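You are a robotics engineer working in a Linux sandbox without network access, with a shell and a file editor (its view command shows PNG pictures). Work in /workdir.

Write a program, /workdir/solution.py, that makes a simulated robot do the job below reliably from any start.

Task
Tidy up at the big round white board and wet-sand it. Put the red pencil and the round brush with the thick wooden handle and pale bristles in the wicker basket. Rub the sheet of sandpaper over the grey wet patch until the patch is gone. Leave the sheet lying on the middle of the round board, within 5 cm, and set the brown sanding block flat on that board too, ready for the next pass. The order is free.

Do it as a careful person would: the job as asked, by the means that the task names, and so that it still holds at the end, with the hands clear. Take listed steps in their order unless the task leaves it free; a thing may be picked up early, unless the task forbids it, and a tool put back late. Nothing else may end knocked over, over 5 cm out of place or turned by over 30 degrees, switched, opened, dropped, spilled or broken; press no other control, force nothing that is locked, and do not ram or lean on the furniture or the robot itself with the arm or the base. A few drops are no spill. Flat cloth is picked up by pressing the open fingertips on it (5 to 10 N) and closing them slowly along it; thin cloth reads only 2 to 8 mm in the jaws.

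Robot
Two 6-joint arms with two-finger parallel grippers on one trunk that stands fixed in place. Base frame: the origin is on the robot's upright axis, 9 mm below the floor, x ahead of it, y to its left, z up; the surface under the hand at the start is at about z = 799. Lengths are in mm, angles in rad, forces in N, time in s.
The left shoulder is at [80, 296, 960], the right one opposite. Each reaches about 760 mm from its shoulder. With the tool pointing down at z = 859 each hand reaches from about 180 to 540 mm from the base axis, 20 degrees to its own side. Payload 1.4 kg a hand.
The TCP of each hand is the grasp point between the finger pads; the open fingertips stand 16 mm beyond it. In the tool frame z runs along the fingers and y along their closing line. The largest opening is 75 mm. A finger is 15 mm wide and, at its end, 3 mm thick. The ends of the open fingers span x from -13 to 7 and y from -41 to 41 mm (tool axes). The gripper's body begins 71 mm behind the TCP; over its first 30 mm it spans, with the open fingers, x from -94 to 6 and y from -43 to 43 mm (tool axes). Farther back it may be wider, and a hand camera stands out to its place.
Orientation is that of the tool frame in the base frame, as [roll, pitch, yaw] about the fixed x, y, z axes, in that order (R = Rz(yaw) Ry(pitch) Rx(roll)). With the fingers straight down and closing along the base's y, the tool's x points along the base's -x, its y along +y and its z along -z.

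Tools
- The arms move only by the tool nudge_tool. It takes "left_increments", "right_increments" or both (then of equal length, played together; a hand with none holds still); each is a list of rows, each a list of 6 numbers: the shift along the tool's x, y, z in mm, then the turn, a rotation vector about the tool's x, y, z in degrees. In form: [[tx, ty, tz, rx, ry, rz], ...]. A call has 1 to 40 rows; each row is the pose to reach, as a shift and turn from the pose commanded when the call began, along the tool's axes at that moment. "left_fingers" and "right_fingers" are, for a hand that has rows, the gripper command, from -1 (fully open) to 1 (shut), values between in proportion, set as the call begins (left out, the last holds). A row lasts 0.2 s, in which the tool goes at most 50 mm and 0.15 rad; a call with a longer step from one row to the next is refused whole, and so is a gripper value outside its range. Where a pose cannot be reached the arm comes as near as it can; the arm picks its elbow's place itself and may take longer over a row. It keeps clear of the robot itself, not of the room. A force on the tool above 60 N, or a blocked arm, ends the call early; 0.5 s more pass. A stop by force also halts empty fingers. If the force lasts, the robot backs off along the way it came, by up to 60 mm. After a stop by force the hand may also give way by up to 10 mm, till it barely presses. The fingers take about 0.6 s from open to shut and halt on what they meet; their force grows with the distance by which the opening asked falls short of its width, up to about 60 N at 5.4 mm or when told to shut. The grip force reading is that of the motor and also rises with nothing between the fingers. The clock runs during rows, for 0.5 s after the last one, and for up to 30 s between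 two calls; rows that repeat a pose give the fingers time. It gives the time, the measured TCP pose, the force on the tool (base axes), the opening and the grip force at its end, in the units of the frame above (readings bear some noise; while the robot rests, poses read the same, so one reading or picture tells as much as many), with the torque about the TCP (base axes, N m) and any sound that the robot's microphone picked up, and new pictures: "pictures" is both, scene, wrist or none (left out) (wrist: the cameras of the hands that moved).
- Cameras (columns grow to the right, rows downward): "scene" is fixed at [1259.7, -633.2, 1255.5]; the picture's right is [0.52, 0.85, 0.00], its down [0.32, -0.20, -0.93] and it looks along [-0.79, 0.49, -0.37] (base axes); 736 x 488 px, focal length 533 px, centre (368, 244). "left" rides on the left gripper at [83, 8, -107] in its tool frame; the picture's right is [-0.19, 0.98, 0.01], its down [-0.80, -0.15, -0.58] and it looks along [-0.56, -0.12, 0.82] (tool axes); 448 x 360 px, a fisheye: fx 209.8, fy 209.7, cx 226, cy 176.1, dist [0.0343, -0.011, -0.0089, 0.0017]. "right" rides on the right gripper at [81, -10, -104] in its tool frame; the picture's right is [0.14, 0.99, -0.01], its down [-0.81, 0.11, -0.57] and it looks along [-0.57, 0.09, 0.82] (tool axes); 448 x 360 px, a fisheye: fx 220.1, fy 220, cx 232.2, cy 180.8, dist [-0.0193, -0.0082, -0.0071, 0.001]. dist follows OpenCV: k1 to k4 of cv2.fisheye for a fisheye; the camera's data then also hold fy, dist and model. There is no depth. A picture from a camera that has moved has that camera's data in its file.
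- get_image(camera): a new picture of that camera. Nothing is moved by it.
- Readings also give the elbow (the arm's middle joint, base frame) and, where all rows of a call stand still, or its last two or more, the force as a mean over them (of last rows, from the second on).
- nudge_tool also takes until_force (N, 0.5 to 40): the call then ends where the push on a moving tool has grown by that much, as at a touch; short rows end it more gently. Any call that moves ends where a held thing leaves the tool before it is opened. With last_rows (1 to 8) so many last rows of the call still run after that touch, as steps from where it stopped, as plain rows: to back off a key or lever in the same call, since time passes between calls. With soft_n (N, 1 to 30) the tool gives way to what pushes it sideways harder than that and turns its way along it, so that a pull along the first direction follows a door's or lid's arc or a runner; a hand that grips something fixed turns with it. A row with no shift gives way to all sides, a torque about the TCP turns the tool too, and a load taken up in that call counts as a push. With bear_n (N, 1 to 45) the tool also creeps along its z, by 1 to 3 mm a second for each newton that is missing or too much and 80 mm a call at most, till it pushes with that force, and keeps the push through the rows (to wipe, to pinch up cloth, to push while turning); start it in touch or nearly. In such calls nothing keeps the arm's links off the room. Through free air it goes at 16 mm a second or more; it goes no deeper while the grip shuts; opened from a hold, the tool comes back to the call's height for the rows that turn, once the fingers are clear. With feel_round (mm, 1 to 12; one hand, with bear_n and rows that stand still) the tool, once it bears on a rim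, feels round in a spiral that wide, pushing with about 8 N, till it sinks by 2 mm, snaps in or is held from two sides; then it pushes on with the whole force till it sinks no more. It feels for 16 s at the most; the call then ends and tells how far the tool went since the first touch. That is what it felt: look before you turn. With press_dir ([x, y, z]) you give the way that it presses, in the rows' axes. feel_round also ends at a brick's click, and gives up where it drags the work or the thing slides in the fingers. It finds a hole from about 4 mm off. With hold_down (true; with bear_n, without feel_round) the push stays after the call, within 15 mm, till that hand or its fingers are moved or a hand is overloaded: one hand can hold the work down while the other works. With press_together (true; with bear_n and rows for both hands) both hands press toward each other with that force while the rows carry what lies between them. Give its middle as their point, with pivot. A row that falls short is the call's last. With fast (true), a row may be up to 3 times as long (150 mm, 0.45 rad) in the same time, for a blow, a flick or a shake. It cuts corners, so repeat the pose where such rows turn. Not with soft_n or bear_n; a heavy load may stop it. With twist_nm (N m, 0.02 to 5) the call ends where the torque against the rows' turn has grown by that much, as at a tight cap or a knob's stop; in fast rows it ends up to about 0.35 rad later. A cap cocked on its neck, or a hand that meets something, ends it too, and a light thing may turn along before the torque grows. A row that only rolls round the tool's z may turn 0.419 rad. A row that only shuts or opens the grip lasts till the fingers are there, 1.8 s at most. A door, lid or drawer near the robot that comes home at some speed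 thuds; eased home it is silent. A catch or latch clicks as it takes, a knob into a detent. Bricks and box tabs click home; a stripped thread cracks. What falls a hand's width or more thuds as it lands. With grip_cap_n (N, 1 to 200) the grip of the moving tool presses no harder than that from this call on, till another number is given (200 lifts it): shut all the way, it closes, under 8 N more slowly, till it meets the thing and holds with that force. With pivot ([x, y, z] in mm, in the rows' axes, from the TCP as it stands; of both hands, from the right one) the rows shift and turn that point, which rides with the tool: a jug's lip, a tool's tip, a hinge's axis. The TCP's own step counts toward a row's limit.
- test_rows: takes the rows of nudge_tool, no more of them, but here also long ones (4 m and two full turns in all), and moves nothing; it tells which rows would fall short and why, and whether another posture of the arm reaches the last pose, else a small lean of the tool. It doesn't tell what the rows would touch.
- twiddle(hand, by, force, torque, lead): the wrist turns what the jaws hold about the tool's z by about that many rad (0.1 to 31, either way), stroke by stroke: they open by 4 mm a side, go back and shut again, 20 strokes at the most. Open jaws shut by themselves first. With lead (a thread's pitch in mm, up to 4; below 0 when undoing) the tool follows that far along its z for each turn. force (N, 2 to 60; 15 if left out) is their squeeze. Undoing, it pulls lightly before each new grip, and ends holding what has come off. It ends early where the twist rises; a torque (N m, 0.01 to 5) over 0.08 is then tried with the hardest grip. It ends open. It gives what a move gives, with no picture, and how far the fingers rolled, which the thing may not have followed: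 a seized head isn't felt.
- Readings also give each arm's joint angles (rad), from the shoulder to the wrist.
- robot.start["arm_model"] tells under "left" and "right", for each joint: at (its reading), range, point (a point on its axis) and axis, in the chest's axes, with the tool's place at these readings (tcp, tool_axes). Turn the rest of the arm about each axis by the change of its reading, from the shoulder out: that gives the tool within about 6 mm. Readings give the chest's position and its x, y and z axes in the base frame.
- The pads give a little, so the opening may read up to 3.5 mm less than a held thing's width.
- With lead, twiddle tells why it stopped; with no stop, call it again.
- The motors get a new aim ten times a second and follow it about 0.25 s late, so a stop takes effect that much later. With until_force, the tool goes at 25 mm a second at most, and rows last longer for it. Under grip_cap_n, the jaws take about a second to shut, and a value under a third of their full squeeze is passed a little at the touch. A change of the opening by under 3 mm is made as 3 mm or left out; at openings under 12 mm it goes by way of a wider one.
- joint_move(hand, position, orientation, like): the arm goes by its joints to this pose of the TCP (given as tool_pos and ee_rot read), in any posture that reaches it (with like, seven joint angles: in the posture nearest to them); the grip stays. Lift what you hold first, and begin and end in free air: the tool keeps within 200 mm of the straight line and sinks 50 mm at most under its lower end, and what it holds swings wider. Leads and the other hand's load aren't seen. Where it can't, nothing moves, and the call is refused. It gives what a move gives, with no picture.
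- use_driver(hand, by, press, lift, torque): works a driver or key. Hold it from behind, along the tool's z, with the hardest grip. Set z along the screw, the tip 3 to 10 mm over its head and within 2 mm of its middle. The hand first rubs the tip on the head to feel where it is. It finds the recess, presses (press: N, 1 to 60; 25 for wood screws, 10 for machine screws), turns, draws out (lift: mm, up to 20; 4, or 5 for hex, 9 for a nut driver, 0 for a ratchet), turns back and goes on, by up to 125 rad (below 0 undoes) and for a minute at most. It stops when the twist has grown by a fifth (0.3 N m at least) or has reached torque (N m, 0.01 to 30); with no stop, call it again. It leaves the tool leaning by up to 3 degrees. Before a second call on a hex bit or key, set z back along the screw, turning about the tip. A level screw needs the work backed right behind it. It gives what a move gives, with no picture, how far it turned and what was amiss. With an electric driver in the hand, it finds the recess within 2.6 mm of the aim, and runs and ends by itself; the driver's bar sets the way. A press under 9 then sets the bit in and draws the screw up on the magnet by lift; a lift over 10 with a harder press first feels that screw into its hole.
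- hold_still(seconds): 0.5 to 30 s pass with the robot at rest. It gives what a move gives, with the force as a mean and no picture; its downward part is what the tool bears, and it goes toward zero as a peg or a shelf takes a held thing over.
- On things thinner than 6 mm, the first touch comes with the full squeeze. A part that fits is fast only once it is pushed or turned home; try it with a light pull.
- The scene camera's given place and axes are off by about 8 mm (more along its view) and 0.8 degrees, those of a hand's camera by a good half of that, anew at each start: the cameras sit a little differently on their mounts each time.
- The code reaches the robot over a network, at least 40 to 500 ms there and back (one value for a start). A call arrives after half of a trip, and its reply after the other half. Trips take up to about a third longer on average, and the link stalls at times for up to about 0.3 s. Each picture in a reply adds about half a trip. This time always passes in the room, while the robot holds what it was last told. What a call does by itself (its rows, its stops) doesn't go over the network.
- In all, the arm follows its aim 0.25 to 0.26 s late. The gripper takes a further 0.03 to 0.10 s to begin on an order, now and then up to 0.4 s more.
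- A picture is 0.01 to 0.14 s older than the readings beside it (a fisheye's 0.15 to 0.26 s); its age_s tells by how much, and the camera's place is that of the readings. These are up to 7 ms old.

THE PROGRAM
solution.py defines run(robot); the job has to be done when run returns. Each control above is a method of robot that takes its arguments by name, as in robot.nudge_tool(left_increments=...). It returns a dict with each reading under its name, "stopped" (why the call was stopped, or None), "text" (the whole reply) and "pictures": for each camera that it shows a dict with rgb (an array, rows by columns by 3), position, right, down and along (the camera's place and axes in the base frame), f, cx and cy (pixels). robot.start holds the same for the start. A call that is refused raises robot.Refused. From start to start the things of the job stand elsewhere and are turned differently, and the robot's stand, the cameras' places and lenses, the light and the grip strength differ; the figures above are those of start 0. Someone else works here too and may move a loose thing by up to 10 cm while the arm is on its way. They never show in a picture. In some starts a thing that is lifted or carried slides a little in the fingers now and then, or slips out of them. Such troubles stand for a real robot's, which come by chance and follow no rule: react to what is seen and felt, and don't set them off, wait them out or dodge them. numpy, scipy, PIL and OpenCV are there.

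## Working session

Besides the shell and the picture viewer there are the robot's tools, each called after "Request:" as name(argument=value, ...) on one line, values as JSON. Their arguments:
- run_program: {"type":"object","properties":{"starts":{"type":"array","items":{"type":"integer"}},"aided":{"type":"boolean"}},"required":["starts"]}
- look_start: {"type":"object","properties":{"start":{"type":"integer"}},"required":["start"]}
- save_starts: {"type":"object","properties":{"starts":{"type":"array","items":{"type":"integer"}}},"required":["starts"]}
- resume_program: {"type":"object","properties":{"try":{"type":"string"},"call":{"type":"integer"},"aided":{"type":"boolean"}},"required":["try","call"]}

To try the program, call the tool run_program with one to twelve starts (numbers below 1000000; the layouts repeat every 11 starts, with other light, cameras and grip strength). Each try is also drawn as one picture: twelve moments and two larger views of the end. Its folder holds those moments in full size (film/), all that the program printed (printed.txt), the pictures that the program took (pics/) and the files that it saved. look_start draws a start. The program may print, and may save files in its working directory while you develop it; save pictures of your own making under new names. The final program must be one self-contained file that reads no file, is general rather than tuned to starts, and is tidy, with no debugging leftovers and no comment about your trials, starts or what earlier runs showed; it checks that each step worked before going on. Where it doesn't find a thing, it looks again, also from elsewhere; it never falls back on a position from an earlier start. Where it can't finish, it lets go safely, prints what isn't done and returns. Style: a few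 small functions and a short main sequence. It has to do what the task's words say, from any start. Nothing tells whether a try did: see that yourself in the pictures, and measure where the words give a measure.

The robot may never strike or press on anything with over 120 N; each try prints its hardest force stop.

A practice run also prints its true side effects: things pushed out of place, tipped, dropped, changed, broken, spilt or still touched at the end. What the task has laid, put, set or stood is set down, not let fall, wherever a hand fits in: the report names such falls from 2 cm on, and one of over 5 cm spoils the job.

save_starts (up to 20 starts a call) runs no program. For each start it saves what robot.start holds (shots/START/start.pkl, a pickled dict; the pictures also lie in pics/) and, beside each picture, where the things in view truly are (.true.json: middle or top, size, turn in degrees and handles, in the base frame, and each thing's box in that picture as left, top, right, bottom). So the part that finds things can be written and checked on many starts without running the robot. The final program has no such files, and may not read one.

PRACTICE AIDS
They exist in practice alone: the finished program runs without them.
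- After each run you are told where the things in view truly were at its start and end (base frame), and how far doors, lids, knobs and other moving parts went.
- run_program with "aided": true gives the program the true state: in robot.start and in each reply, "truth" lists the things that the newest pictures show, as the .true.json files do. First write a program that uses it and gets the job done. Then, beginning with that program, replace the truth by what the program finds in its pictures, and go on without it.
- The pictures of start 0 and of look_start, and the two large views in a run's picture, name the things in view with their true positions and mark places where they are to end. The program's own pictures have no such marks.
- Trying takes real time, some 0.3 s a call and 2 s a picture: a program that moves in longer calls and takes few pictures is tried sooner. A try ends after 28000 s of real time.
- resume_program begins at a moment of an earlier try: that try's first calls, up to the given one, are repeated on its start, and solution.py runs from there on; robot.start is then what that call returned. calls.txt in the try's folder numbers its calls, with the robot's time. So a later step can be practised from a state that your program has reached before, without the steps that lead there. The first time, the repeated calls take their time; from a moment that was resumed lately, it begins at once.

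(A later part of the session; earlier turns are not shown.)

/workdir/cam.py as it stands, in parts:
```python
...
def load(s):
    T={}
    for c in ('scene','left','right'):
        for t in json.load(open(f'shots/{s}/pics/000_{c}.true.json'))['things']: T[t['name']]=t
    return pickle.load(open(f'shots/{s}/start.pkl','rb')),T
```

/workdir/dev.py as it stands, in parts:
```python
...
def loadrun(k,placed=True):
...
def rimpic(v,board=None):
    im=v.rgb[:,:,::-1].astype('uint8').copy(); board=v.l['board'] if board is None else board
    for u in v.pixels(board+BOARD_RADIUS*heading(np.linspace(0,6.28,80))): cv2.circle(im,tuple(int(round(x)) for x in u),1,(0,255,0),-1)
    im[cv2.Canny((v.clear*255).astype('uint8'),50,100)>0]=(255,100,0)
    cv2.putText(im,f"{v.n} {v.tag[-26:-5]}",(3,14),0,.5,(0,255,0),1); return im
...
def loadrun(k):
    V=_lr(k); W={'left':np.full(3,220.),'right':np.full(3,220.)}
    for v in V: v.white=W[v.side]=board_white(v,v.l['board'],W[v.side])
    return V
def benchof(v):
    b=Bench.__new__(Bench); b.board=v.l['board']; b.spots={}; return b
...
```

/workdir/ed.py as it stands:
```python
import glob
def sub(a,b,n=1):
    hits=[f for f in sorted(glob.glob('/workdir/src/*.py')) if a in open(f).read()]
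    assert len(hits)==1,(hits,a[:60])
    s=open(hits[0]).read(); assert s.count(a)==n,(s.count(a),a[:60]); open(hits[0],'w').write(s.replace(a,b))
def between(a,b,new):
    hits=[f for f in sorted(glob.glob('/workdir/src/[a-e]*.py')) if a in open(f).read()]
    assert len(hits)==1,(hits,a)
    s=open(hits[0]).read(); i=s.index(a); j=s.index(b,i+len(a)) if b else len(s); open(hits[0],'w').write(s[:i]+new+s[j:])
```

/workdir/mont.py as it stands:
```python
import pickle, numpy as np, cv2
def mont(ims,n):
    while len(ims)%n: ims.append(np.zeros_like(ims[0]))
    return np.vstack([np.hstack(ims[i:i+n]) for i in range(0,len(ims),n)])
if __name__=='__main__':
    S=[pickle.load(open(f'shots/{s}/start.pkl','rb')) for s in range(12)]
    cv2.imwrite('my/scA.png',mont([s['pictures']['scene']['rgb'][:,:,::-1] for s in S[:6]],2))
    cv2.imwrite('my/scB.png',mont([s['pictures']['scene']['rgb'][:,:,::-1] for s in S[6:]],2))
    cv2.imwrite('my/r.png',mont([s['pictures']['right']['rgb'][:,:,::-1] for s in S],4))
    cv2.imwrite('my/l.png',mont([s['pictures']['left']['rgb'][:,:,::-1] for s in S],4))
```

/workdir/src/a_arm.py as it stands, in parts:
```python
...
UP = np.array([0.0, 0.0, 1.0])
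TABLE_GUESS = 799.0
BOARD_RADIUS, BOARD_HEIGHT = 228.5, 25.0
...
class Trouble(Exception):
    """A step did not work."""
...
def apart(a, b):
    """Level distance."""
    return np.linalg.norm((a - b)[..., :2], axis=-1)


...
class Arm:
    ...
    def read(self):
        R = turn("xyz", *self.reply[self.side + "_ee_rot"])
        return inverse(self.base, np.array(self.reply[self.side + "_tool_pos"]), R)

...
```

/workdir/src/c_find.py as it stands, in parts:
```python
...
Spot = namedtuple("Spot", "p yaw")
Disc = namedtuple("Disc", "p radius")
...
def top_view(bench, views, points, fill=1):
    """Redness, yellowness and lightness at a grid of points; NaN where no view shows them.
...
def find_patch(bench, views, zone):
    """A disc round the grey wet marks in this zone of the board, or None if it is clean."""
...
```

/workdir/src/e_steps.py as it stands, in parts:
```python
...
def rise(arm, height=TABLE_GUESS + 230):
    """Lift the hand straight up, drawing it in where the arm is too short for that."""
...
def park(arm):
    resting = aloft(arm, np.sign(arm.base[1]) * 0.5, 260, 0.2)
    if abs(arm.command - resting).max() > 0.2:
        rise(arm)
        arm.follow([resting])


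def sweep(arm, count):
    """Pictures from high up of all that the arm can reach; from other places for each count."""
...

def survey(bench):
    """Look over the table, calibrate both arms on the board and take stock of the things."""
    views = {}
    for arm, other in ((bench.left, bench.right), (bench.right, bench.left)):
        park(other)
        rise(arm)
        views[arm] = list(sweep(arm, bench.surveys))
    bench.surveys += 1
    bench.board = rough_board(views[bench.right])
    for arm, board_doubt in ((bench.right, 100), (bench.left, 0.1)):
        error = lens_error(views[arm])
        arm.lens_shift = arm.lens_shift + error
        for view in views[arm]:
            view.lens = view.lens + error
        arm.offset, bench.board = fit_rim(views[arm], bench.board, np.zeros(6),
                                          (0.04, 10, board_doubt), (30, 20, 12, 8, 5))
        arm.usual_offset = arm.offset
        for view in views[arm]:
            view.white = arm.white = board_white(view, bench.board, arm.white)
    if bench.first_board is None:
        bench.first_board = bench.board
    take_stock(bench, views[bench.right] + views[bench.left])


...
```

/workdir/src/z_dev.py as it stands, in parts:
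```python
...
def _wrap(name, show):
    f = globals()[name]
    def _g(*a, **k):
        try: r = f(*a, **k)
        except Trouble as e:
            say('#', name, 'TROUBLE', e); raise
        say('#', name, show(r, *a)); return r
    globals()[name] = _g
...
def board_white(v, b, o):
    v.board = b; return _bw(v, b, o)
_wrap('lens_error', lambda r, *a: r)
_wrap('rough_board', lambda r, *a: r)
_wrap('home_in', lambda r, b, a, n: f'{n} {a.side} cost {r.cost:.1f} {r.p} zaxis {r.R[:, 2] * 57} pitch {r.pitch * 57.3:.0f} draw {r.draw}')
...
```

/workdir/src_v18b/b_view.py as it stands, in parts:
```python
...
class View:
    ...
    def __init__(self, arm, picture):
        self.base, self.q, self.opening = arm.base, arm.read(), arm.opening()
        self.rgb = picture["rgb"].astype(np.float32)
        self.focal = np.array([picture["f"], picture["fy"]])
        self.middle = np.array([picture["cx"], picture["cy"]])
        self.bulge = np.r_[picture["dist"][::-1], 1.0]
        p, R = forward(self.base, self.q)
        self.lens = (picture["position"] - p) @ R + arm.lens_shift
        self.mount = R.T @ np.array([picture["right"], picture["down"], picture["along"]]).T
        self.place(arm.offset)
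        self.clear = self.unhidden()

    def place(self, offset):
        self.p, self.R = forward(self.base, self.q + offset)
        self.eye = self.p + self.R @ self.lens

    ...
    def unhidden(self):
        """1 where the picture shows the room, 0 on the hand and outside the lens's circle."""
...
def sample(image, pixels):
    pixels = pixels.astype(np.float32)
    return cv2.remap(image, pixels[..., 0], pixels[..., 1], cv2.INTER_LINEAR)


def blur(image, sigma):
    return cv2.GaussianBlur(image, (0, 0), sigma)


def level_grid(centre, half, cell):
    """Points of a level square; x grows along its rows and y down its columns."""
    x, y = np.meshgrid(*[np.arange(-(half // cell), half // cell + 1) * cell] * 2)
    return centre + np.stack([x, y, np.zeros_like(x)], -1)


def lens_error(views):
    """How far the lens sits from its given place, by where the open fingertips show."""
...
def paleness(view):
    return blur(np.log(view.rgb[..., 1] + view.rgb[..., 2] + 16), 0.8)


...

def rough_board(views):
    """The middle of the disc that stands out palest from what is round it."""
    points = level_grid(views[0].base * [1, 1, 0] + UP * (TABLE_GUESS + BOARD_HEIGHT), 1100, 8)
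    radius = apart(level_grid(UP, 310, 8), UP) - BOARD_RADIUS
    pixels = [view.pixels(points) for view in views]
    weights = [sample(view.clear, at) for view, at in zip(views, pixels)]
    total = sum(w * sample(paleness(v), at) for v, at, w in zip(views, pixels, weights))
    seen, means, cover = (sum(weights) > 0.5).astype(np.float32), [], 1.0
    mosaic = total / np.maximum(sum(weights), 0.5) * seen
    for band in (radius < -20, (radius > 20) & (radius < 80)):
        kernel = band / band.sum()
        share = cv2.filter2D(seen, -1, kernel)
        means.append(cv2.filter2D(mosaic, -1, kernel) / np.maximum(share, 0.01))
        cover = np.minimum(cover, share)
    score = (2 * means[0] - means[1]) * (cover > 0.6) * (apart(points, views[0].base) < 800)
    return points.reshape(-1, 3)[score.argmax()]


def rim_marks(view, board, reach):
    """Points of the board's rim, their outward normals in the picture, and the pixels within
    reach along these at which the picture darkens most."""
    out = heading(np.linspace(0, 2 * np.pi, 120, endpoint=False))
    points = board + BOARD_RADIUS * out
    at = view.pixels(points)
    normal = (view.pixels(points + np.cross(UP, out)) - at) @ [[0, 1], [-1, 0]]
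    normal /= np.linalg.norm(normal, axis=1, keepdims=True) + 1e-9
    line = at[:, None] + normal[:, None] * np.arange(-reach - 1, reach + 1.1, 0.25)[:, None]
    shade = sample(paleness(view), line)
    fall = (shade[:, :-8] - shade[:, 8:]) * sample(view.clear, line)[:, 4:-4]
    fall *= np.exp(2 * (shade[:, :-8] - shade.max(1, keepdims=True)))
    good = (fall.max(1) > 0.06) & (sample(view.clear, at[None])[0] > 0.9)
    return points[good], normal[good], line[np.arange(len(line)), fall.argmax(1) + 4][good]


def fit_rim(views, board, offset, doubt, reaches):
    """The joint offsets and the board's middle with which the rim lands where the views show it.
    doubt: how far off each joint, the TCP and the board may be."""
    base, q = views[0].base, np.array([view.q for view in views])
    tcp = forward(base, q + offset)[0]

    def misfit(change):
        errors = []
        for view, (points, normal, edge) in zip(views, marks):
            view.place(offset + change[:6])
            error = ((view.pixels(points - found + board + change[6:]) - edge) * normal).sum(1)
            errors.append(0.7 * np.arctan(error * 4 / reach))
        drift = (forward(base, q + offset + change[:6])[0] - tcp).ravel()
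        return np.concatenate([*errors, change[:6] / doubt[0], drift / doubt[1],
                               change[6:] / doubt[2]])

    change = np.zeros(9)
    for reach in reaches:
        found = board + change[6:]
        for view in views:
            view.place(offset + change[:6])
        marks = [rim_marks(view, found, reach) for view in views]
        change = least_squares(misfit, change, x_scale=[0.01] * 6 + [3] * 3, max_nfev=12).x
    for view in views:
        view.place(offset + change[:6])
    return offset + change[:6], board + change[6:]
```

View /workdir/my/a.png

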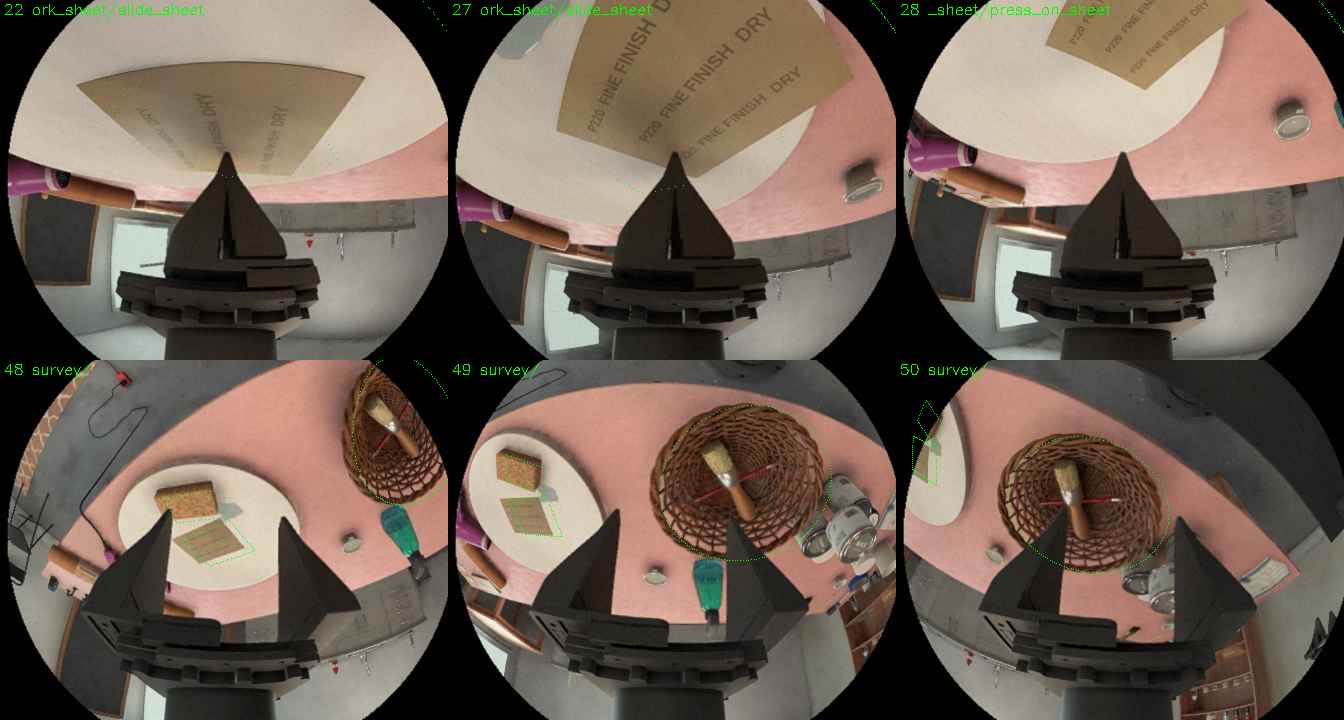

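```bash
cd /workdir; grep "find_patch" runs/020_start111/out.txt runs/018_start100/out.txt runs/010_start1/out.txt| head; cat fin.py; cat > t19.py <<'EOF'
exec(open('dev.py').read())
V=loadrun('20_111'); vs=V[2:7]+V[:2]; b=benchof(vs[0])
ims=[rimpic(v) for v in vs[:3]]
pts=level_grid(b.board,250,1); c=top_view(b,vs,pts); g=c[...,2]; r=c[...,0]+g; bl=(r+g)/2-c[...,1]
sq=lambda im: cv2.copyMakeBorder(cv2.resize(im,(360,360)),0,0,0,88,0)
ims.append(sq(np.clip(np.nan_to_num(np.exp(np.dstack([bl,g,r])))*230,0,255).astype('uint8')))
for ch,k in((0,1200),(2,300)): ims.append(sq(np.dstack([np.clip(160+np.nan_to_num(c[...,ch])*k,0,255).astype('uint8')]*3)))
cv2.imwrite('my/a.png',mont(ims,3))
EOF
python3 t19.py
```

```text
runs/020_start111/out.txt:# find_patch Disc(p=array([ 583.4, -626.3,  811.8]), radius=39.9246711730957)
runs/020_start111/out.txt:# find_patch None
runs/020_start111/out.txt:# find_patch None
runs/020_start111/out.txt:# find_patch None
runs/020_start111/out.txt:# find_patch None
runs/018_start100/out.txt:# find_patch Disc(p=array([ 411.1, -627. ,  812. ]), radius=29.675199508666992)
runs/018_start100/out.txt:# find_patch None
runs/018_start100/out.txt:# find_patch None
runs/018_start100/out.txt:# find_patch None
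runs/018_start100/out.txt:# find_patch None
exec(open('dev.py').read())
# final state of each try: board and basket from the last survey, patch zone from the last close view
ims=[]
for d in sorted(sum([glob.glob('runs/%03d_start*'%int(a)) for a in sys.argv[1:]],[])):
    k=d[5:8]+'_'+d.split('start')[1]; V=loadrun(k); b=benchof(V[-1]); row=[]
    def tv(vs,c,half,n=210):
        c=np.nan_to_num(top_view(b,vs,level_grid(c,half,half/(n/2))),nan=-9); g=c[...,2]; r=g+c[...,0]
        return cv2.resize((np.exp(np.dstack([(r+g)/2-c[...,1],g,r]))*230).clip(0,255).astype('uint8').transpose(1,0,2)[::-1,::-1],(n,n))
    P=[v.l['spots']['patch'][0]-v.l['board'] for v in V if 'patch' in v.l['spots']][0]
    row=[tv(V[-5:],b.board,250),tv(V[-5:],b.board+P,60),tv(V[-2:],np.r_[V[-1].l['spots']['basket'][0][:2],b.table()+25],160)]
    im=np.hstack(row); cv2.putText(im,k,(213,14),0,.5,(0,120,0),1); ims.append(im)
cv2.imwrite('my/a.png',mont(ims,2))
```

View /workdir/my/a.png

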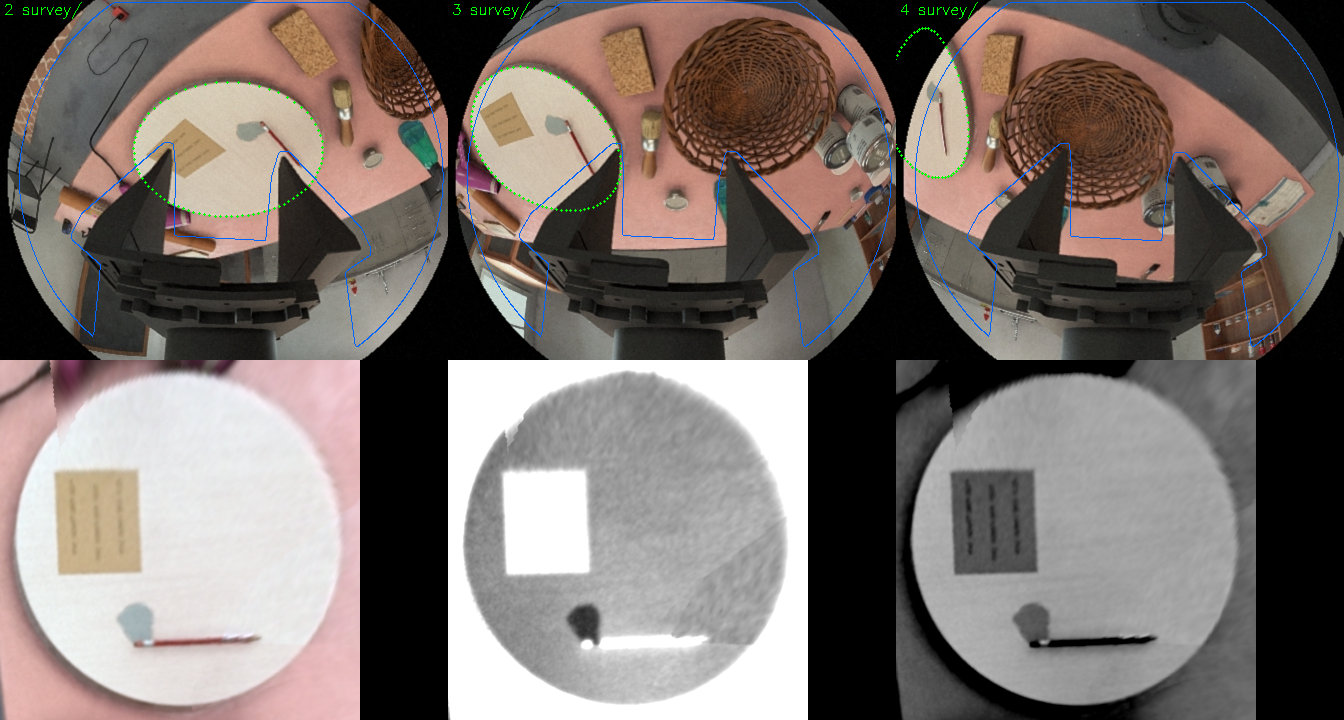

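```bash
cd /workdir; cat > t20.py <<'EOF'
exec(open('dev.py').read())
V=loadrun('20_111'); vs=V[2:7]+V[:2]; bench=b=benchof(vs[0]); b.spots={'basket':Spot(*V[7].l['spots']['basket'])}
print([v.white for v in vs])
zone=Disc(b.board,BOARD_RADIUS); print(find_patch(b,vs,zone))
points = level_grid(zone.p, zone.radius + 40, 1)
colours = top_view(bench, vs, points)
on_board = apart(points, bench.board) < BOARD_RADIUS - 10
in_zone, unseen = on_board & (apart(points, zone.p) < zone.radius), np.isnan(colours[..., 0])
redness, yellowness, lightness = cv2.split(blur(np.nan_to_num(colours), 1.0))
bare = ndimage.minimum_filter(on_board & ~unseen & (redness + yellowness < 0.16), 11)
broad, fine = (ndimage.black_tophat(lightness, size) for size in (90, 24))
wet = bare & in_zone & ((broad > 0.2) & (redness < -0.03) | (fine > 0.07))
g=lambda a: cv2.resize(np.dstack([np.clip(a,0,255).astype('uint8')]*3),(400,400))
cv2.imwrite('my/a.png',mont([g(160+300*lightness),g(broad*500),g(wet*200+bare*50)],3))
EOF
python3 t20.py
```

```text
[array([210.6, 197.5, 177.4], dtype=float32), array([208.4, 194.2, 174.7], dtype=float32), array([210.2, 193.8, 172.9], dtype=float32), array([210.2, 193.8, 172.9], dtype=float32), array([210.2, 193.8, 172.9], dtype=float32), array([255., 254., 244.], dtype=float32), array([255. , 240.8, 231.4], dtype=float32)]
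Disc(p=array([ 411.4, -627.6,  811.8]), radius=28.562284469604492)
```

View /workdir/my/a.png

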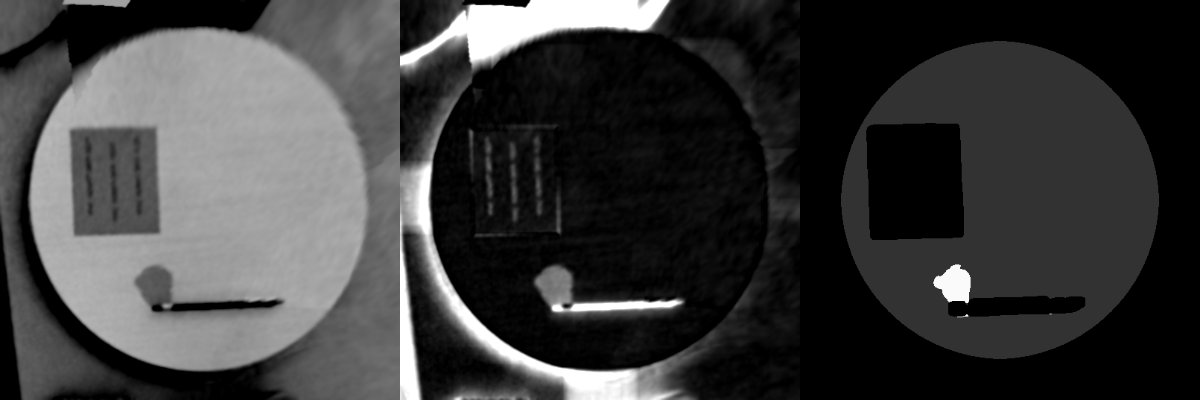

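```bash
cd /workdir; cat > t21.py <<'EOF'
exec(open('dev.py').read())
from multiprocessing import Pool
V=loadrun('20_111'); vs=V[2:7]+V[:2]; b=benchof(vs[0])
for v in vs[:5]:
    l=v.lens; v.lens=l-[-9.3,-1.8,-2]; v.clear=v.unhidden(); v.lens=l
print('with the uncorrected mask:',find_patch(b,vs,Disc(b.board,BOARD_RADIUS)))
def scores(views):
    points = level_grid(views[0].base * [1, 1, 0] + UP * (TABLE_GUESS + BOARD_HEIGHT), 1100, 8)
    radius = apart(level_grid(UP, 310, 8), UP) - BOARD_RADIUS
    pixels = [view.pixels(points) for view in views]
    weights = [sample(view.clear, at) for view, at in zip(views, pixels)]
    total = sum(w * sample(paleness(v), at) for v, at, w in zip(views, pixels, weights))
    seen, means, cover = (sum(weights) > 0.5).astype(np.float32), [], []
    mosaic = total / np.maximum(sum(weights), 0.5) * seen
    for band in (radius < -20, (radius > 20) & (radius < 80)):
        kernel = band / band.sum()
        share = cv2.filter2D(seen, -1, kernel)
        means.append(cv2.filter2D(mosaic, -1, kernel) / np.maximum(share, 0.01)); cover.append(share)
    return points.astype('f4'),means,cover,mosaic
def inl(views,board):
    n=m=0
    for v in views:
        pts,nor,edge=rim_marks(v,board,8); e=abs(((v.pixels(pts)-edge)*nor).sum(1)); n+=(e<1.2).sum(); m+=len(e)
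    return n,m
def one(k):
    V=loadrun(k); out=[]; i=0; c=0
    while i<len(V):
        if 'survey' not in V[i].tag: i+=1; continue
        vs=V[i+2:i+7]; n=i; i+=7
        if len(vs)==5: out.append((k,n,c%3,V[2].l['board'],vs[0].l['board'],scores(vs),inl(vs,vs[0].l['board']),inl(V[n:n+2],vs[0].l['board']),vs[0].base))
        c+=1
        if c>3: break
    return out
K=[d[5:8]+'_'+d.split('start')[1] for r in (10,11,18,20) for d in sorted(glob.glob('runs/%03d_start*'%int(r)))]
A=sum(Pool(2).map(one,K,1),[]); pickle.dump(A,open('my/rb.pkl','wb'))
print('rim inliers right',sorted([(int(a[6][0]),a[6][1],a[0],a[1]) for a in A])[:10])
print('rim inliers left',sorted([(int(a[7][0]),a[7][1],a[0],a[1]) for a in A])[:10])
for ci,co,w in ((.6,.6,2),(.6,.4,2),(.5,.3,2),(.5,.4,1.5),(.5,.4,3),(.4,.3,2)):
    E=[]
    for k,n,c,board,_,(pts,m,cv,_),_,_,base in A:
        s=(w*m[0]-m[1])*(cv[0]>ci)*(cv[1]>co)*(apart(pts,base)<800); near=apart(pts,board)<100
        E.append((apart(pts.reshape(-1,3)[s.argmax()],board),s[near].max()-s[apart(pts,board)>150].max(),k,n))
    print(ci,co,w,'worst err',['%d %s:%d'%(e[0],*e[2:]) for e in sorted(E)[::-1][:4]],'least margin',['%.2f %s:%d'%e[1:] for e in sorted(E,key=lambda e:e[1])[:4]])
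EOF
time python3 t21.py
```

```text
with the uncorrected mask: Disc(p=array([ 583.4, -626.3,  811.8]), radius=39.9246711730957)
rim inliers right [(34, 71, '020_111', 46), (180, 183, '010_1', 0), (183, 183, '018_100', 0), (186, 188, '020_111', 53), (191, 192, '020_111', 0), (202, 228, '020_107', 33), (220, 258, '011_30', 13), (241, 261, '020_108', 34), (243, 263, '018_106', 9), (246, 259, '018_104', 13)]
rim inliers left [(28, 57, '020_111', 46), (66, 95, '010_1', 0), (70, 95, '010_1', 28), (76, 90, '018_100', 43), (79, 83, '011_22', 28), (81, 81, '011_30', 13), (85, 100, '020_103', 33), (87, 122, '020_111', 0), (92, 120, '020_111', 53), (94, 112, '018_100', 0)]
0.6 0.6 2 worst err ['42 020_111:46', '38 011_22:28', '33 020_107:33', '32 010_1:0'] least margin ['0.01 020_111:53', '0.02 018_22:33', '0.03 011_28:24', '0.10 020_105:34']
0.6 0.4 2 worst err ['42 020_111:46', '38 011_22:28', '33 020_107:33', '32 010_1:0'] least margin ['0.01 020_111:53', '0.02 018_22:33', '0.03 011_28:24', '0.10 020_105:34']
0.5 0.3 2 worst err ['42 020_111:46', '38 011_22:28', '33 020_107:33', '32 010_1:0'] least margin ['0.01 020_111:53', '0.02 018_22:33', '0.03 011_28:24', '0.10 020_105:34']
0.5 0.4 1.5 worst err ['42 020_111:46', '38 011_22:28', '33 020_111:0', '33 020_107:33'] least margin ['0.01 011_28:24', '0.01 018_22:33', '0.01 020_111:53', '0.05 020_105:34']
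0.5 0.4 3 worst err ['212 020_111:53', '41 011_22:28', '37 020_111:46', '30 011_22:43'] least margin ['-0.00 020_111:53', '0.03 018_22:33', '0.07 011_28:24', '0.13 011_22:43']
0.4 0.3 2 worst err ['42 020_111:46', '38 011_22:28', '33 020_107:33', '32 010_1:0'] least margin ['0.01 018_22:33', '0.01 020_111:53', '0.03 011_28:24', '0.07 020_105:34']
real	0m9.762s
user	0m12.590s
sys	0m1.824s
```

```bash
cd /workdir; cat > t22.py <<'EOF'
exec(open('dev.py').read())
from multiprocessing import Pool
def sc(views,c,w,bw):
    points = level_grid(views[0].base * [1, 1, 0] + UP * (TABLE_GUESS + BOARD_HEIGHT), 1100, 8)
    ring=level_grid(0*UP,290,8); ring=ring*np.exp(-((apart(ring,0)-BOARD_RADIUS)/w)**2)[...,None]/BOARD_RADIUS
    F=0
    for view in views:
        at=view.pixels(points); shade=np.where(sample(view.clear,at)>0.9,sample(paleness(view),at),np.nan)
        g=np.array(np.gradient(shade)); F=F+np.nan_to_num(g/(np.hypot(*g)+c)*np.exp(bw*(shade-6)))
    s=-cv2.filter2D(F[1],-1,ring[...,0])-cv2.filter2D(F[0],-1,ring[...,1])
    return points,s*(apart(points,views[0].base)<800)
P=[(.05,20,0),(.05,20,1),(.05,20,2),(.02,20,1),(.1,20,1),(.1,20,2),(.05,12,1),(.05,30,1),(.02,12,2)]
def one(k):
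    V=loadrun(k); out=[]; i=0; c=0
    while i<len(V):
        if 'survey' not in V[i].tag: i+=1; continue
        vs=V[i+2:i+7]; n=i; i+=7
        if len(vs)<5: break
        for v in vs: v.place(np.zeros(6))
        board=V[2].l['board']; r=[]
        for p in P:
            pts,s=sc(vs,*p); r.append((apart(pts.reshape(-1,3)[s.argmax()],board),s[apart(pts,board)>120].max()/s[apart(pts,board)<80].max(),k,n))
        out.append(r); c+=1
        if c>3: break
    return out
K=[d[5:8]+'_'+d.split('start')[1] for r in (10,11,18,20) for d in sorted(glob.glob('runs/%03d_start*'%int(r)))]
A=sum(Pool(2).map(one,K,1),[])
for j,p in enumerate(P):
    E=[a[j] for a in A]
    print(p,'worst err',['%d %s:%d'%(e[0],*e[2:]) for e in sorted(E)[::-1][:3]],'ratio',['%.2f %s:%d'%e[1:] for e in sorted(E,key=lambda e:-e[1])[:3]])
EOF
time python3 t22.py
```

```text
(0.05, 20, 0) worst err ['228 011_24:19', '140 020_109:0', '140 010_10:34'] ratio ['1.63 010_10:34', '1.59 010_10:14', '1.50 020_109:35']
(0.05, 20, 1) worst err ['109 010_10:34', '106 020_109:0', '106 010_10:0'] ratio ['1.34 010_10:14', '1.23 020_109:0', '1.22 020_109:35']
(0.05, 20, 2) worst err ['106 020_109:0', '106 010_10:0', '99 020_109:35'] ratio ['1.22 010_10:14', '1.15 010_10:0', '1.09 020_109:35']
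(0.02, 20, 1) worst err ['145 011_24:0', '145 010_10:34', '143 020_109:0'] ratio ['1.49 010_10:14', '1.36 020_109:35', '1.35 020_109:0']
(0.1, 20, 1) worst err ['109 010_10:34', '106 020_109:0', '106 010_10:0'] ratio ['1.28 010_10:14', '1.21 010_10:0', '1.18 020_109:0']
(0.1, 20, 2) worst err ['106 020_109:0', '106 010_10:0', '99 020_109:35'] ratio ['1.16 010_10:14', '1.15 010_10:0', '1.07 020_109:35']
(0.05, 12, 1) worst err ['105 020_109:0', '105 010_10:0', '103 010_10:34'] ratio ['1.20 010_10:14', '1.12 010_10:0', '1.11 020_109:0']
(0.05, 30, 1) worst err ['288 011_28:24', '147 010_10:34', '140 020_109:0'] ratio ['1.32 010_10:14', '1.27 020_109:35', '1.26 020_109:0']
(0.02, 12, 2) worst err ['113 010_10:0', '106 020_109:0', '103 010_10:34'] ratio ['1.11 010_10:14', '1.09 010_10:0', '1.06 020_109:0']
real	0m21.760s
user	0m37.780s
sys	0m4.699s
```

```bash
cd /workdir; cat > t23.py <<'EOF'
exec(open('dev.py').read())
A=pickle.load(open('my/rb.pkl','rb'))
radius = apart(level_grid(UP, 310, 8), UP) - BOARD_RADIUS
for pw,w in ((0,2),(1,2),(2,2),(3,2),(2,1),(3,1),(4,1.5),(2,1.5),(6,1.5)):
    E=[]
    for k,n,c,board,_,(pts,m,cv,mos),_,_,base in A:
        f=np.exp(pw*(mos-6))*(mos>0) if pw else mos
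        m=[cv2.filter2D(f,-1,band/band.sum())/np.maximum(s,.01) for band,s in zip((radius < -20, (radius > 20) & (radius < 80)),cv)]
        s=(w*m[0]-m[1])*(cv[0]>.6)*(cv[1]>.6)*(apart(pts,base)<800); near=apart(pts,board)<100
        E.append((apart(pts.reshape(-1,3)[s.argmax()],board),s[apart(pts,board)>150].max()/s[near].max(),k,n))
    print(pw,w,'worst err',['%d %s:%d'%(e[0],*e[2:]) for e in sorted(E)[::-1][:4]],'ratio',['%.2f %s:%d'%e[1:] for e in sorted(E,key=lambda e:-e[1])[:4]])
ims=[]
for k,n,c,board,_,(pts,m,cv,mos),_,_,base in A:
    if (k,n) in [('020_111',53),('018_22',33),('011_28',24),('020_111',46)]: ims.append(np.dstack([np.clip(np.exp(mos)/2,0,255).astype('uint8')]*3))
cv2.imwrite('my/a.png',mont(ims,4))
EOF
time python3 t23.py
```

```text
0 2 worst err ['42 020_111:46', '38 011_22:28', '33 020_107:33', '32 010_1:0'] ratio ['1.00 020_111:53', '1.00 018_22:33', '0.99 011_28:24', '0.98 020_105:34']
1 2 worst err ['41 011_22:28', '40 020_111:46', '30 011_22:43', '28 011_30:33'] ratio ['0.95 020_111:53', '0.94 018_22:33', '0.92 011_28:24', '0.91 020_107:33']
2 2 worst err ['41 011_22:28', '40 020_111:46', '30 011_22:43', '28 011_30:33'] ratio ['0.89 020_111:53', '0.89 018_22:33', '0.85 020_107:33', '0.84 011_28:24']
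3 2 worst err ['45 011_22:28', '40 020_111:46', '30 011_22:43', '28 011_30:33'] ratio ['0.86 018_22:33', '0.83 020_111:53', '0.82 020_107:33', '0.82 020_105:34']
2 1 worst err ['41 011_22:28', '40 020_111:46', '33 020_111:0', '33 020_107:33'] ratio ['0.77 018_22:33', '0.74 020_108:0', '0.71 011_22:28', '0.71 011_28:24']
3 1 worst err ['41 011_22:28', '35 020_111:46', '33 020_107:33', '33 010_1:0'] ratio ['0.74 018_22:33', '0.69 011_28:24', '0.65 020_107:33', '0.64 020_108:0']
4 1.5 worst err ['45 011_22:28', '40 020_111:46', '30 011_22:43', '28 011_30:33'] ratio ['0.81 018_22:33', '0.77 011_28:24', '0.76 020_105:34', '0.75 020_107:33']
2 1.5 worst err ['41 011_22:28', '40 020_111:46', '33 010_1:0', '30 011_22:43'] ratio ['0.86 018_22:33', '0.84 020_111:53', '0.81 020_107:33', '0.81 011_28:24']
6 1.5 worst err ['50 011_22:28', '35 020_111:46', '30 011_22:43', '28 011_30:33'] ratio ['0.80 018_22:33', '0.79 020_105:34', '0.78 011_28:24', '0.74 020_107:33']
real	0m12.959s
user	0m10.889s
sys	0m2.030s
```

View /workdir/my/a.png

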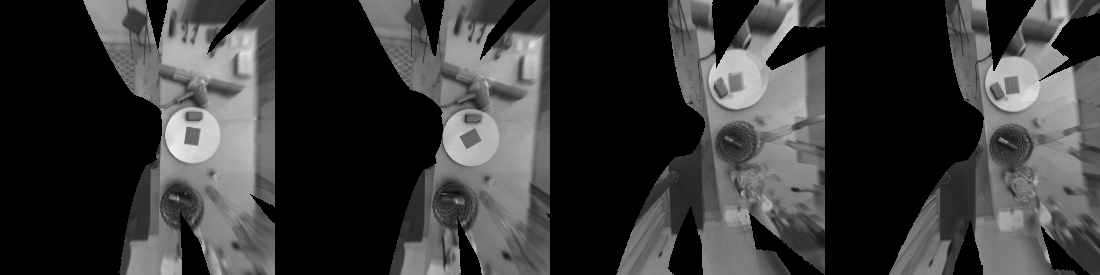

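```bash
cd /workdir; cat > /tmp/e.py <<'EOF'
import sys; sys.path.insert(0,'/workdir')
from ed import *
between('def rough_board','def rim_marks','''def board_guesses(views):
    """The middles of the discs that stand out palest from what is round them, best first."""
    points = level_grid(views[0].base * [1, 1, 0] + UP * (TABLE_GUESS + BOARD_HEIGHT), 1100, 8)
    radius = apart(level_grid(UP, 310, 8), UP) - BOARD_RADIUS
    pixels = [view.pixels(points) for view in views]
    weights = [sample(view.clear, at) for view, at in zip(views, pixels)]
    total = sum(w * sample(paleness(v), at) for v, at, w in zip(views, pixels, weights))
    seen, means, cover = (sum(weights) > 0.5).astype(np.float32), [], 1.0
    mosaic = np.exp(3 * total / np.maximum(sum(weights), 0.5)) * seen
    for band in (abs(radius + 60) < 50, abs(radius - 35) < 25):
        kernel = band / band.sum()
        share = cv2.filter2D(seen, -1, kernel)
        means.append(cv2.filter2D(mosaic, -1, kernel) / np.maximum(share, 0.01))
        cover = np.minimum(cover, share)
    score = (means[0] - means[1]) * (cover > 0.5) * (apart(points, views[0].base) < 800)
    for _ in range(4):
        guess = points.reshape(-1, 3)[score.argmax()]
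        score[apart(points, guess) < 60] = 0
        yield guess


''')
sub('''    return offset + change[:6], board + change[6:]
''','''    return offset + change[:6], board + change[6:]


def find_board(views):
    """The middle of the board's top: the first guess that leads to a rim seen in the views."""
    for guess in board_guesses(views):
        board, hits = fit_rim(views, guess, np.zeros(6), (0.04, 10, 100), (30, 20, 12, 8, 5))[1], 0
        for view in views:
            points, _, edge = rim_marks(view, board, 8)
            hits += (apart(view.pixels(points), edge) < 1.2).sum()
        if hits > 110:
            return board
    raise Trouble("the board was not found")
''')
between('def survey(bench)','    if bench.first_board is None','''def survey(bench):
    """Look over the table, calibrate both arms on the board and take stock of the things."""
    views = {}
    for arm, other in ((bench.left, bench.right), (bench.right, bench.left)):
        park(other)
        rise(arm)
        views[arm] = list(sweep(arm, bench.surveys))
        error = lens_error(views[arm])
        arm.lens_shift = arm.lens_shift + error
        for view in views[arm]:
            view.shift_lens(error)
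    bench.surveys += 1
    bench.board = find_board(views[bench.right])
    for arm in bench.arms:
        arm.offset = arm.usual_offset = fit_rim(views[arm], bench.board, np.zeros(6),
                                                (0.04, 10, 0.1), (30, 20, 12, 8, 5))[0]
        for view in views[arm]:
            view.white = arm.white = board_white(view, bench.board, arm.white)
''')
sub('''        self.lens = (picture["position"] - p) @ R + arm.lens_shift
''','''        self.lens = (picture["position"] - p) @ R
''')
sub('''        self.place(arm.offset)
        self.clear = self.unhidden()
''','''        self.shift_lens(arm.lens_shift)
        self.place(arm.offset)

    def shift_lens(self, shift):
        self.lens = self.lens + shift
        self.clear = self.unhidden()
''')
sub("_wrap('rough_board', lambda r, *a: r)","_wrap('find_board', lambda r, *a: r)")
EOF
python3 /tmp/e.py
cat > t24.py <<'EOF'
exec(open('dev.py').read())
from multiprocessing import Pool
def one(k):
    V=loadrun(k); out=[]; i=0; c=0
    while i<len(V):
        if 'survey' not in V[i].tag: i+=1; continue
        vs=V[i+2:i+7]; n=i; i+=7
        if len(vs)<5: break
        board=V[2].l['board'] if (k,n)==('020_111',46) else vs[0].l['board']; p0=vs[1].p; R0=vs[1].R
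        for v in vs: v.place(np.zeros(6))
        g=next(board_guesses(vs)); f=find_board(vs); fit_rim(vs,f,np.zeros(6),(0.04,10,.1),(30,20,12,8,5))
        out.append((apart(g,board),np.linalg.norm(f-board),np.linalg.norm(vs[1].p-p0),np.degrees(Rotation.from_matrix(R0.T@vs[1].R).magnitude()),k,n)); c+=1
        if c>2: break
    return out
K=[d[5:8]+'_'+d.split('start')[1] for r in (10,11,18,20) for d in sorted(glob.glob('runs/%03d_start*'%int(r)))]
A=sum(Pool(2).map(one,K,1),[])
for j in range(4): print(['%.1f %s:%d'%(e[j],*e[4:]) for e in sorted(A,key=lambda e:-e[j])[:5]])
EOF
time python3 t24.py
```

```text
['99.6 010_10:0', '98.8 010_10:14', '98.5 020_109:0', '90.4 020_109:35', '61.8 010_10:34']
['3.5 020_111:46', '0.8 018_106:0', '0.6 018_104:0', '0.5 018_100:0', '0.5 020_111:0']
['2.1 020_111:46', '0.7 018_106:0', '0.4 018_104:0', '0.4 020_104:0', '0.4 020_111:0']
['2.6 020_111:46', '0.1 018_100:0', '0.1 010_10:0', '0.1 011_30:13', '0.0 020_107:33']
real	0m22.597s
user	0m42.256s
sys	0m1.558s
```

```bash
cd /workdir; python3 - <<'EOF'
from ed import *
sub("for band in (abs(radius + 60) < 50, abs(radius - 35) < 25):","for band in (radius < -20, (radius > 20) & (radius < 80)):")
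EOF
python3 t24.py | head -1
cat > t25.py <<'EOF'
exec(open('dev.py').read())
from multiprocessing import Pool
def one(k):
    V=loadrun(k); out=[]; i=0
    while i<len(V):
        if 'look_down_on' in V[i].tag: vs=[V[i]]; n=i; i+=1; kind='down'
        elif 'survey' not in V[i].tag: i+=1; continue
        else: vs=V[i+2:i+7]+V[i:i+2]; n=i; i+=7; kind='survey'
        if (k,n)==('020_111',46): continue
        b=benchof(vs[0]); pts=level_grid(b.board,BOARD_RADIUS+40,1)
        out.append((k,n,kind,any('slide_sheet' in v.tag for v in V[:n]),b.board,top_view(b,vs,pts).astype('f2')))
    return out
K=[d[5:8]+'_'+d.split('start')[1] for r in (10,11,18,20) for d in sorted(glob.glob('runs/%03d_start*'%int(r)))]
pickle.dump(sum(Pool(2).map(one,K,1),[]),open('my/patch.pkl','wb'))
EOF
python3 t25.py; cat > t26.py <<'EOF'
exec(open('dev.py').read())
for k,n,kind,rubbed,board,colours in pickle.load(open('my/patch.pkl','rb')):
    colours=colours.astype('f4'); points=level_grid(board,BOARD_RADIUS+40,1)
    on_board = apart(points, board) < BOARD_RADIUS - 10; unseen=np.isnan(colours[..., 0])
    redness, yellowness, lightness = cv2.split(blur(np.nan_to_num(colours), 1.0))
    bare = ndimage.minimum_filter(on_board & ~unseen & (redness + yellowness < 0.16), 11)
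    broad = ndimage.black_tophat(lightness, 90)
    wet=bare&(broad>0.2)&(redness<-0.03)
    blobs,count=ndimage.label(ndimage.binary_opening(wet,iterations=3)); s=''
    for j in range(1,count+1):
        m=blobs==j; s+=' | area %d at %s red %.2f yel %.2f li %.2f br %.2f'%(m.sum(),(points[m].mean(0)-board)[:2].round(),*[np.median(a[m]) for a in(redness,yellowness,lightness,broad)])
    if (s or not rubbed) and (n==0 or rubbed or count!=1): print(k,n,kind[0],'rubbed'*rubbed,s)
EOF
python3 t26.py
```

```text
['75.0 020_109:35', '75.0 010_10:14', '74.7 020_109:0', '74.6 010_10:0', '67.3 010_10:34']
010_1 0 s   | area 1709 at [-60. 114.] red -0.09 yel -0.08 li -0.24 br 0.26
010_10 0 s   | area 1470 at [-62. 113.] red -0.06 yel -0.05 li -0.33 br 0.34
010_10 14 s   | area 1084 at [-56. 115.] red -0.07 yel -0.05 li -0.34 br 0.36 | area 180 at [-82. 107.] red -0.05 yel -0.04 li -0.29 br 0.29
010_7 0 s   | area 1611 at [-75. 105.] red -0.07 yel -0.05 li -0.32 br 0.32
011_22 0 s   | area 1978 at [-80. 101.] red -0.11 yel -0.10 li -0.35 br 0.34
011_24 0 s  
011_25 0 s   | area 1843 at [-70. 109.] red -0.10 yel -0.09 li -0.32 br 0.32 | area 60 at [-93. 108.] red -0.07 yel -0.04 li -0.28 br 0.29
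011_26 0 s   | area 1290 at [-67. 107.] red -0.10 yel -0.07 li -0.28 br 0.28
011_27 0 s   | area 1716 at [-65. 113.] red -0.07 yel -0.07 li -0.45 br 0.45
011_28 0 s   | area 1754 at [-74. 104.] red -0.06 yel -0.05 li -0.33 br 0.33
011_29 0 s  
011_30 0 s   | area 1684 at [-64. 112.] red -0.07 yel -0.06 li -0.37 br 0.41
011_30 13 s   | area 1199 at [-59. 112.] red -0.07 yel -0.06 li -0.37 br 0.40 | area 323 at [-83. 110.] red -0.04 yel -0.03 li -0.30 br 0.34
011_31 0 s   | area 1867 at [-81. 100.] red -0.09 yel -0.09 li -0.32 br 0.30
018_100 0 s   | area 1682 at [-60. 113.] red -0.08 yel -0.05 li -0.34 br 0.36
018_101 0 s   | area 2000 at [-78. 103.] red -0.09 yel -0.07 li -0.44 br 0.44
018_102 0 s   | area 1977 at [-71. 108.] red -0.09 yel -0.06 li -0.32 br 0.35
018_103 0 s   | area 1868 at [-68. 110.] red -0.08 yel -0.07 li -0.40 br 0.41
018_104 0 s   | area 1960 at [-66. 112.] red -0.09 yel -0.08 li -0.41 br 0.41
018_105 0 s   | area 1747 at [-74. 104.] red -0.09 yel -0.09 li -0.42 br 0.38
018_106 0 s   | area 726 at [-87. 107.] red -0.08 yel -0.06 li -0.25 br 0.27 | area 140 at [-56. 103.] red -0.06 yel -0.05 li -0.23 br 0.25 | area 57 at [-60. 125.] red -0.06 yel -0.05 li -0.24 br 0.25
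018_22 0 s   | area 2029 at [-81. 101.] red -0.11 yel -0.10 li -0.36 br 0.35
020_101 0 s   | area 1974 at [-78. 103.] red -0.09 yel -0.08 li -0.44 br 0.44
020_103 0 s   | area 1875 at [-68. 110.] red -0.08 yel -0.07 li -0.40 br 0.41
020_104 0 s   | area 1970 at [-66. 112.] red -0.09 yel -0.08 li -0.41 br 0.41
020_105 0 s   | area 1731 at [-74. 105.] red -0.09 yel -0.09 li -0.42 br 0.39
020_107 0 s   | area 1142 at [-60. 113.] red -0.07 yel -0.05 li -0.19 br 0.22
020_108 0 s   | area 1773 at [-81. 101.] red -0.11 yel -0.10 li -0.28 br 0.27
020_109 0 s   | area 749 at [-55. 117.] red -0.10 yel -0.09 li -0.22 br 0.22
020_110 0 s   | area 1314 at [-75. 103.] red -0.10 yel -0.09 li -0.27 br 0.25
020_111 0 s   | area 1625 at [-60. 114.] red -0.08 yel -0.06 li -0.24 br 0.24
020_111 29 s rubbed  | area 1754 at [-60. 114.] red -0.07 yel -0.06 li -0.25 br 0.26
020_111 41 d rubbed  | area 1838 at [-61. 114.] red -0.07 yel -0.05 li -0.24 br 0.27
020_111 53 s rubbed  | area 998 at [-58. 124.] red -0.06 yel -0.04 li -0.22 br 0.25
020_112 0 s   | area 2003 at [-77. 103.] red -0.10 yel -0.09 li -0.37 br 0.36
```

```bash
cd /workdir; cat > t27.py <<'EOF'
exec(open('dev.py').read())
ims=[[],[],[]]
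for k,n,kind,rubbed,board,c in pickle.load(open('my/patch.pkl','rb')):
    if n==0:
        c=np.nan_to_num(c.astype('f4')); pts=level_grid(0*UP,BOARD_RADIUS+40,1); d=apart(pts,np.array([-70,100,0]))
        ok=c[...,0]<0.06; V=loadrun(k)
        print(k,(np.median(c[(d<14)&ok],0)*100).round(),(np.median(c[(d>45)&(d<60)&ok],0)*100).round(),V[3].white,V[0].white)
        if k in('011_24','011_29','020_107','020_109','018_106'):
            g=c[...,2]; r=c[...,0]+g; bl=(r+g)/2-c[...,1]; f=lambda im: cv2.resize(im,(260,260))
            ims[0].append(f(np.clip(np.exp(np.dstack([bl,g,r]))*230,0,255).astype('uint8')))
            for j,(ch,kk) in enumerate(((0,1200),(2,300))): ims[j+1].append(f(np.dstack([np.clip(160+c[...,ch]*kk,0,255).astype('uint8')]*3)))
cv2.imwrite('my/a.png',mont(sum(ims,[]),5))
EOF
python3 t27.py; grep -h find_patch runs/011_start2[49]/out.txt runs/020_start10[79]/out.txt
```

```text
010_1 [ -9.  -8. -22.] [0. 1. 1.] [187.1 181.6 164.1] [230.5 216.1 204.5]
010_10 [ -5.  -4. -25.] [ 1.  1. -1.] [219.2 200.4 194.3] [220.9 232.6 221. ]
010_7 [ -5.  -3. -21.] [ 1.  1. -0.] [253.  207.1 200.4] [229.1 204.1 193.4]
011_22 [-13. -11. -37.] [ 1.  1. -2.] [200.9 172.9 169.4] [254.9 227.6 238.4]
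011_24 [-10.  -8. -19.] [ 1.  1. -1.] [232.1 196.5 182.9] [254.7 252.9 240.4]
011_25 [-10.  -9. -32.] [ 1.  1. -1.] [197.  198.4 168.3] [252.3 224.3 202.5]
011_26 [-11.  -8. -28.] [ 1.  1. -0.] [204.4 193.7 190.2] [227.9 232.1 210.2]
011_27 [ -7.  -7. -45.] [ 1.  1. -1.] [211.7 193.5 186.1] [240.8 215.9 211.7]
011_28 [ -6.  -4. -27.] [ 1.  1. -0.] [237.7 200.3 187.4] [254.9 234.  214.6]
011_29 [  5.   3. -25.] [ 3.  3. -1.] [244.2 220.9 191.9] [255.  255.  254.9]
011_30 [ -7.  -7. -37.] [0. 0. 3.] [227.3 222.6 198.2] [240.5 223.6 214.1]
011_31 [ -9.  -9. -33.] [ 2.  2. -2.] [229.6 194.2 194. ] [236.1 222.8 207.8]
018_100 [ -7.  -4. -33.] [0. 1. 2.] [231.2 219.7 205.9] [243.3 227.8 223.1]
018_101 [ -9.  -8. -45.] [ 1.  1. -1.] [231.4 209.  186. ] [224.1 197.4 182.3]
018_102 [-10.  -7. -33.] [1. 1. 2.] [239.3 235.9 215. ] [255.  251.5 224.7]
018_103 [ -9.  -8. -40.] [ 1.  1. -0.] [245.  216.7 200.1] [234.8 224.6 197. ]
018_104 [-10.  -8. -41.] [ 1.  1. -0.] [202.8 192.  199.3] [241.4 231.2 207.9]
018_105 [ -9.  -9. -42.] [ 1.  1. -4.] [180.2 170.7 169.4] [216.8 214.8 187.4]
018_106 [ -4.  -4. -11.] [ 1.  1. -0.] [226.  211.  195.5] [248.3 229.9 215.5]
018_22 [-12. -12. -38.] [ 1.  1. -2.] [200.9 172.8 169.5] [254.9 227.6 238.6]
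020_101 [ -9.  -8. -45.] [ 1.  1. -1.] [231.3 209.  185.9] [224.  197.3 182.3]
020_103 [ -9.  -8. -40.] [1. 1. 0.] [245.2 216.9 200.5] [235.  225.  197.5]
020_104 [-10.  -8. -41.] [ 1.  1. -0.] [202.8 192.  199.3] [241.3 231.1 207.9]
020_105 [ -9.  -9. -42.] [ 1.  1. -4.] [180.4 170.6 169.5] [216.7 214.8 187.5]
020_107 [ -7.  -5. -18.] [-0.  0.  2.] [254.7 239.  227.3] [254.7 254.8 254.3]
020_108 [-11. -10. -28.] [ 1.  1. -2.] [206.4 191.8 183.4] [230.7 200.6 184.8]
020_109 [ -7.  -6. -12.] [ 1.  1. -1.] [221.9 205.6 172.9] [213.6 217.  198.6]
020_110 [-10.  -9. -27.] [ 1.  1. -2.] [204.6 181.4 187.3] [228.3 224.4 188.1]
020_111 [ -8.  -6. -23.] [1. 1. 0.] [208.4 194.2 174.7] [255. 254. 244.]
020_112 [-11. -10. -38.] [ 1.  1. -1.] [170.6 161.5 161.2] [230.8 231.6 215.8]
# find_patch Disc(p=array([ 473.3, -204.3,  820.3]), radius=27.906179428100586)
# find_patch None
# find_patch None
# find_patch None
# find_patch Disc(p=array([ 399.4, -201.1,  816.9]), radius=26.767963409423828)
# find_patch Disc(p=array([ 402.6, -179.9,  816.9]), radius=8.329602241516113)
# find_patch None
# find_patch None
# find_patch Disc(p=array([ 377.4, -436.2,  810.3]), radius=26.811460494995117)
# find_patch None
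# find_patch None
# find_patch Disc(p=array([ 390. , -243.6,  805.9]), radius=33.824058532714844)
# find_patch None
# find_patch None
```

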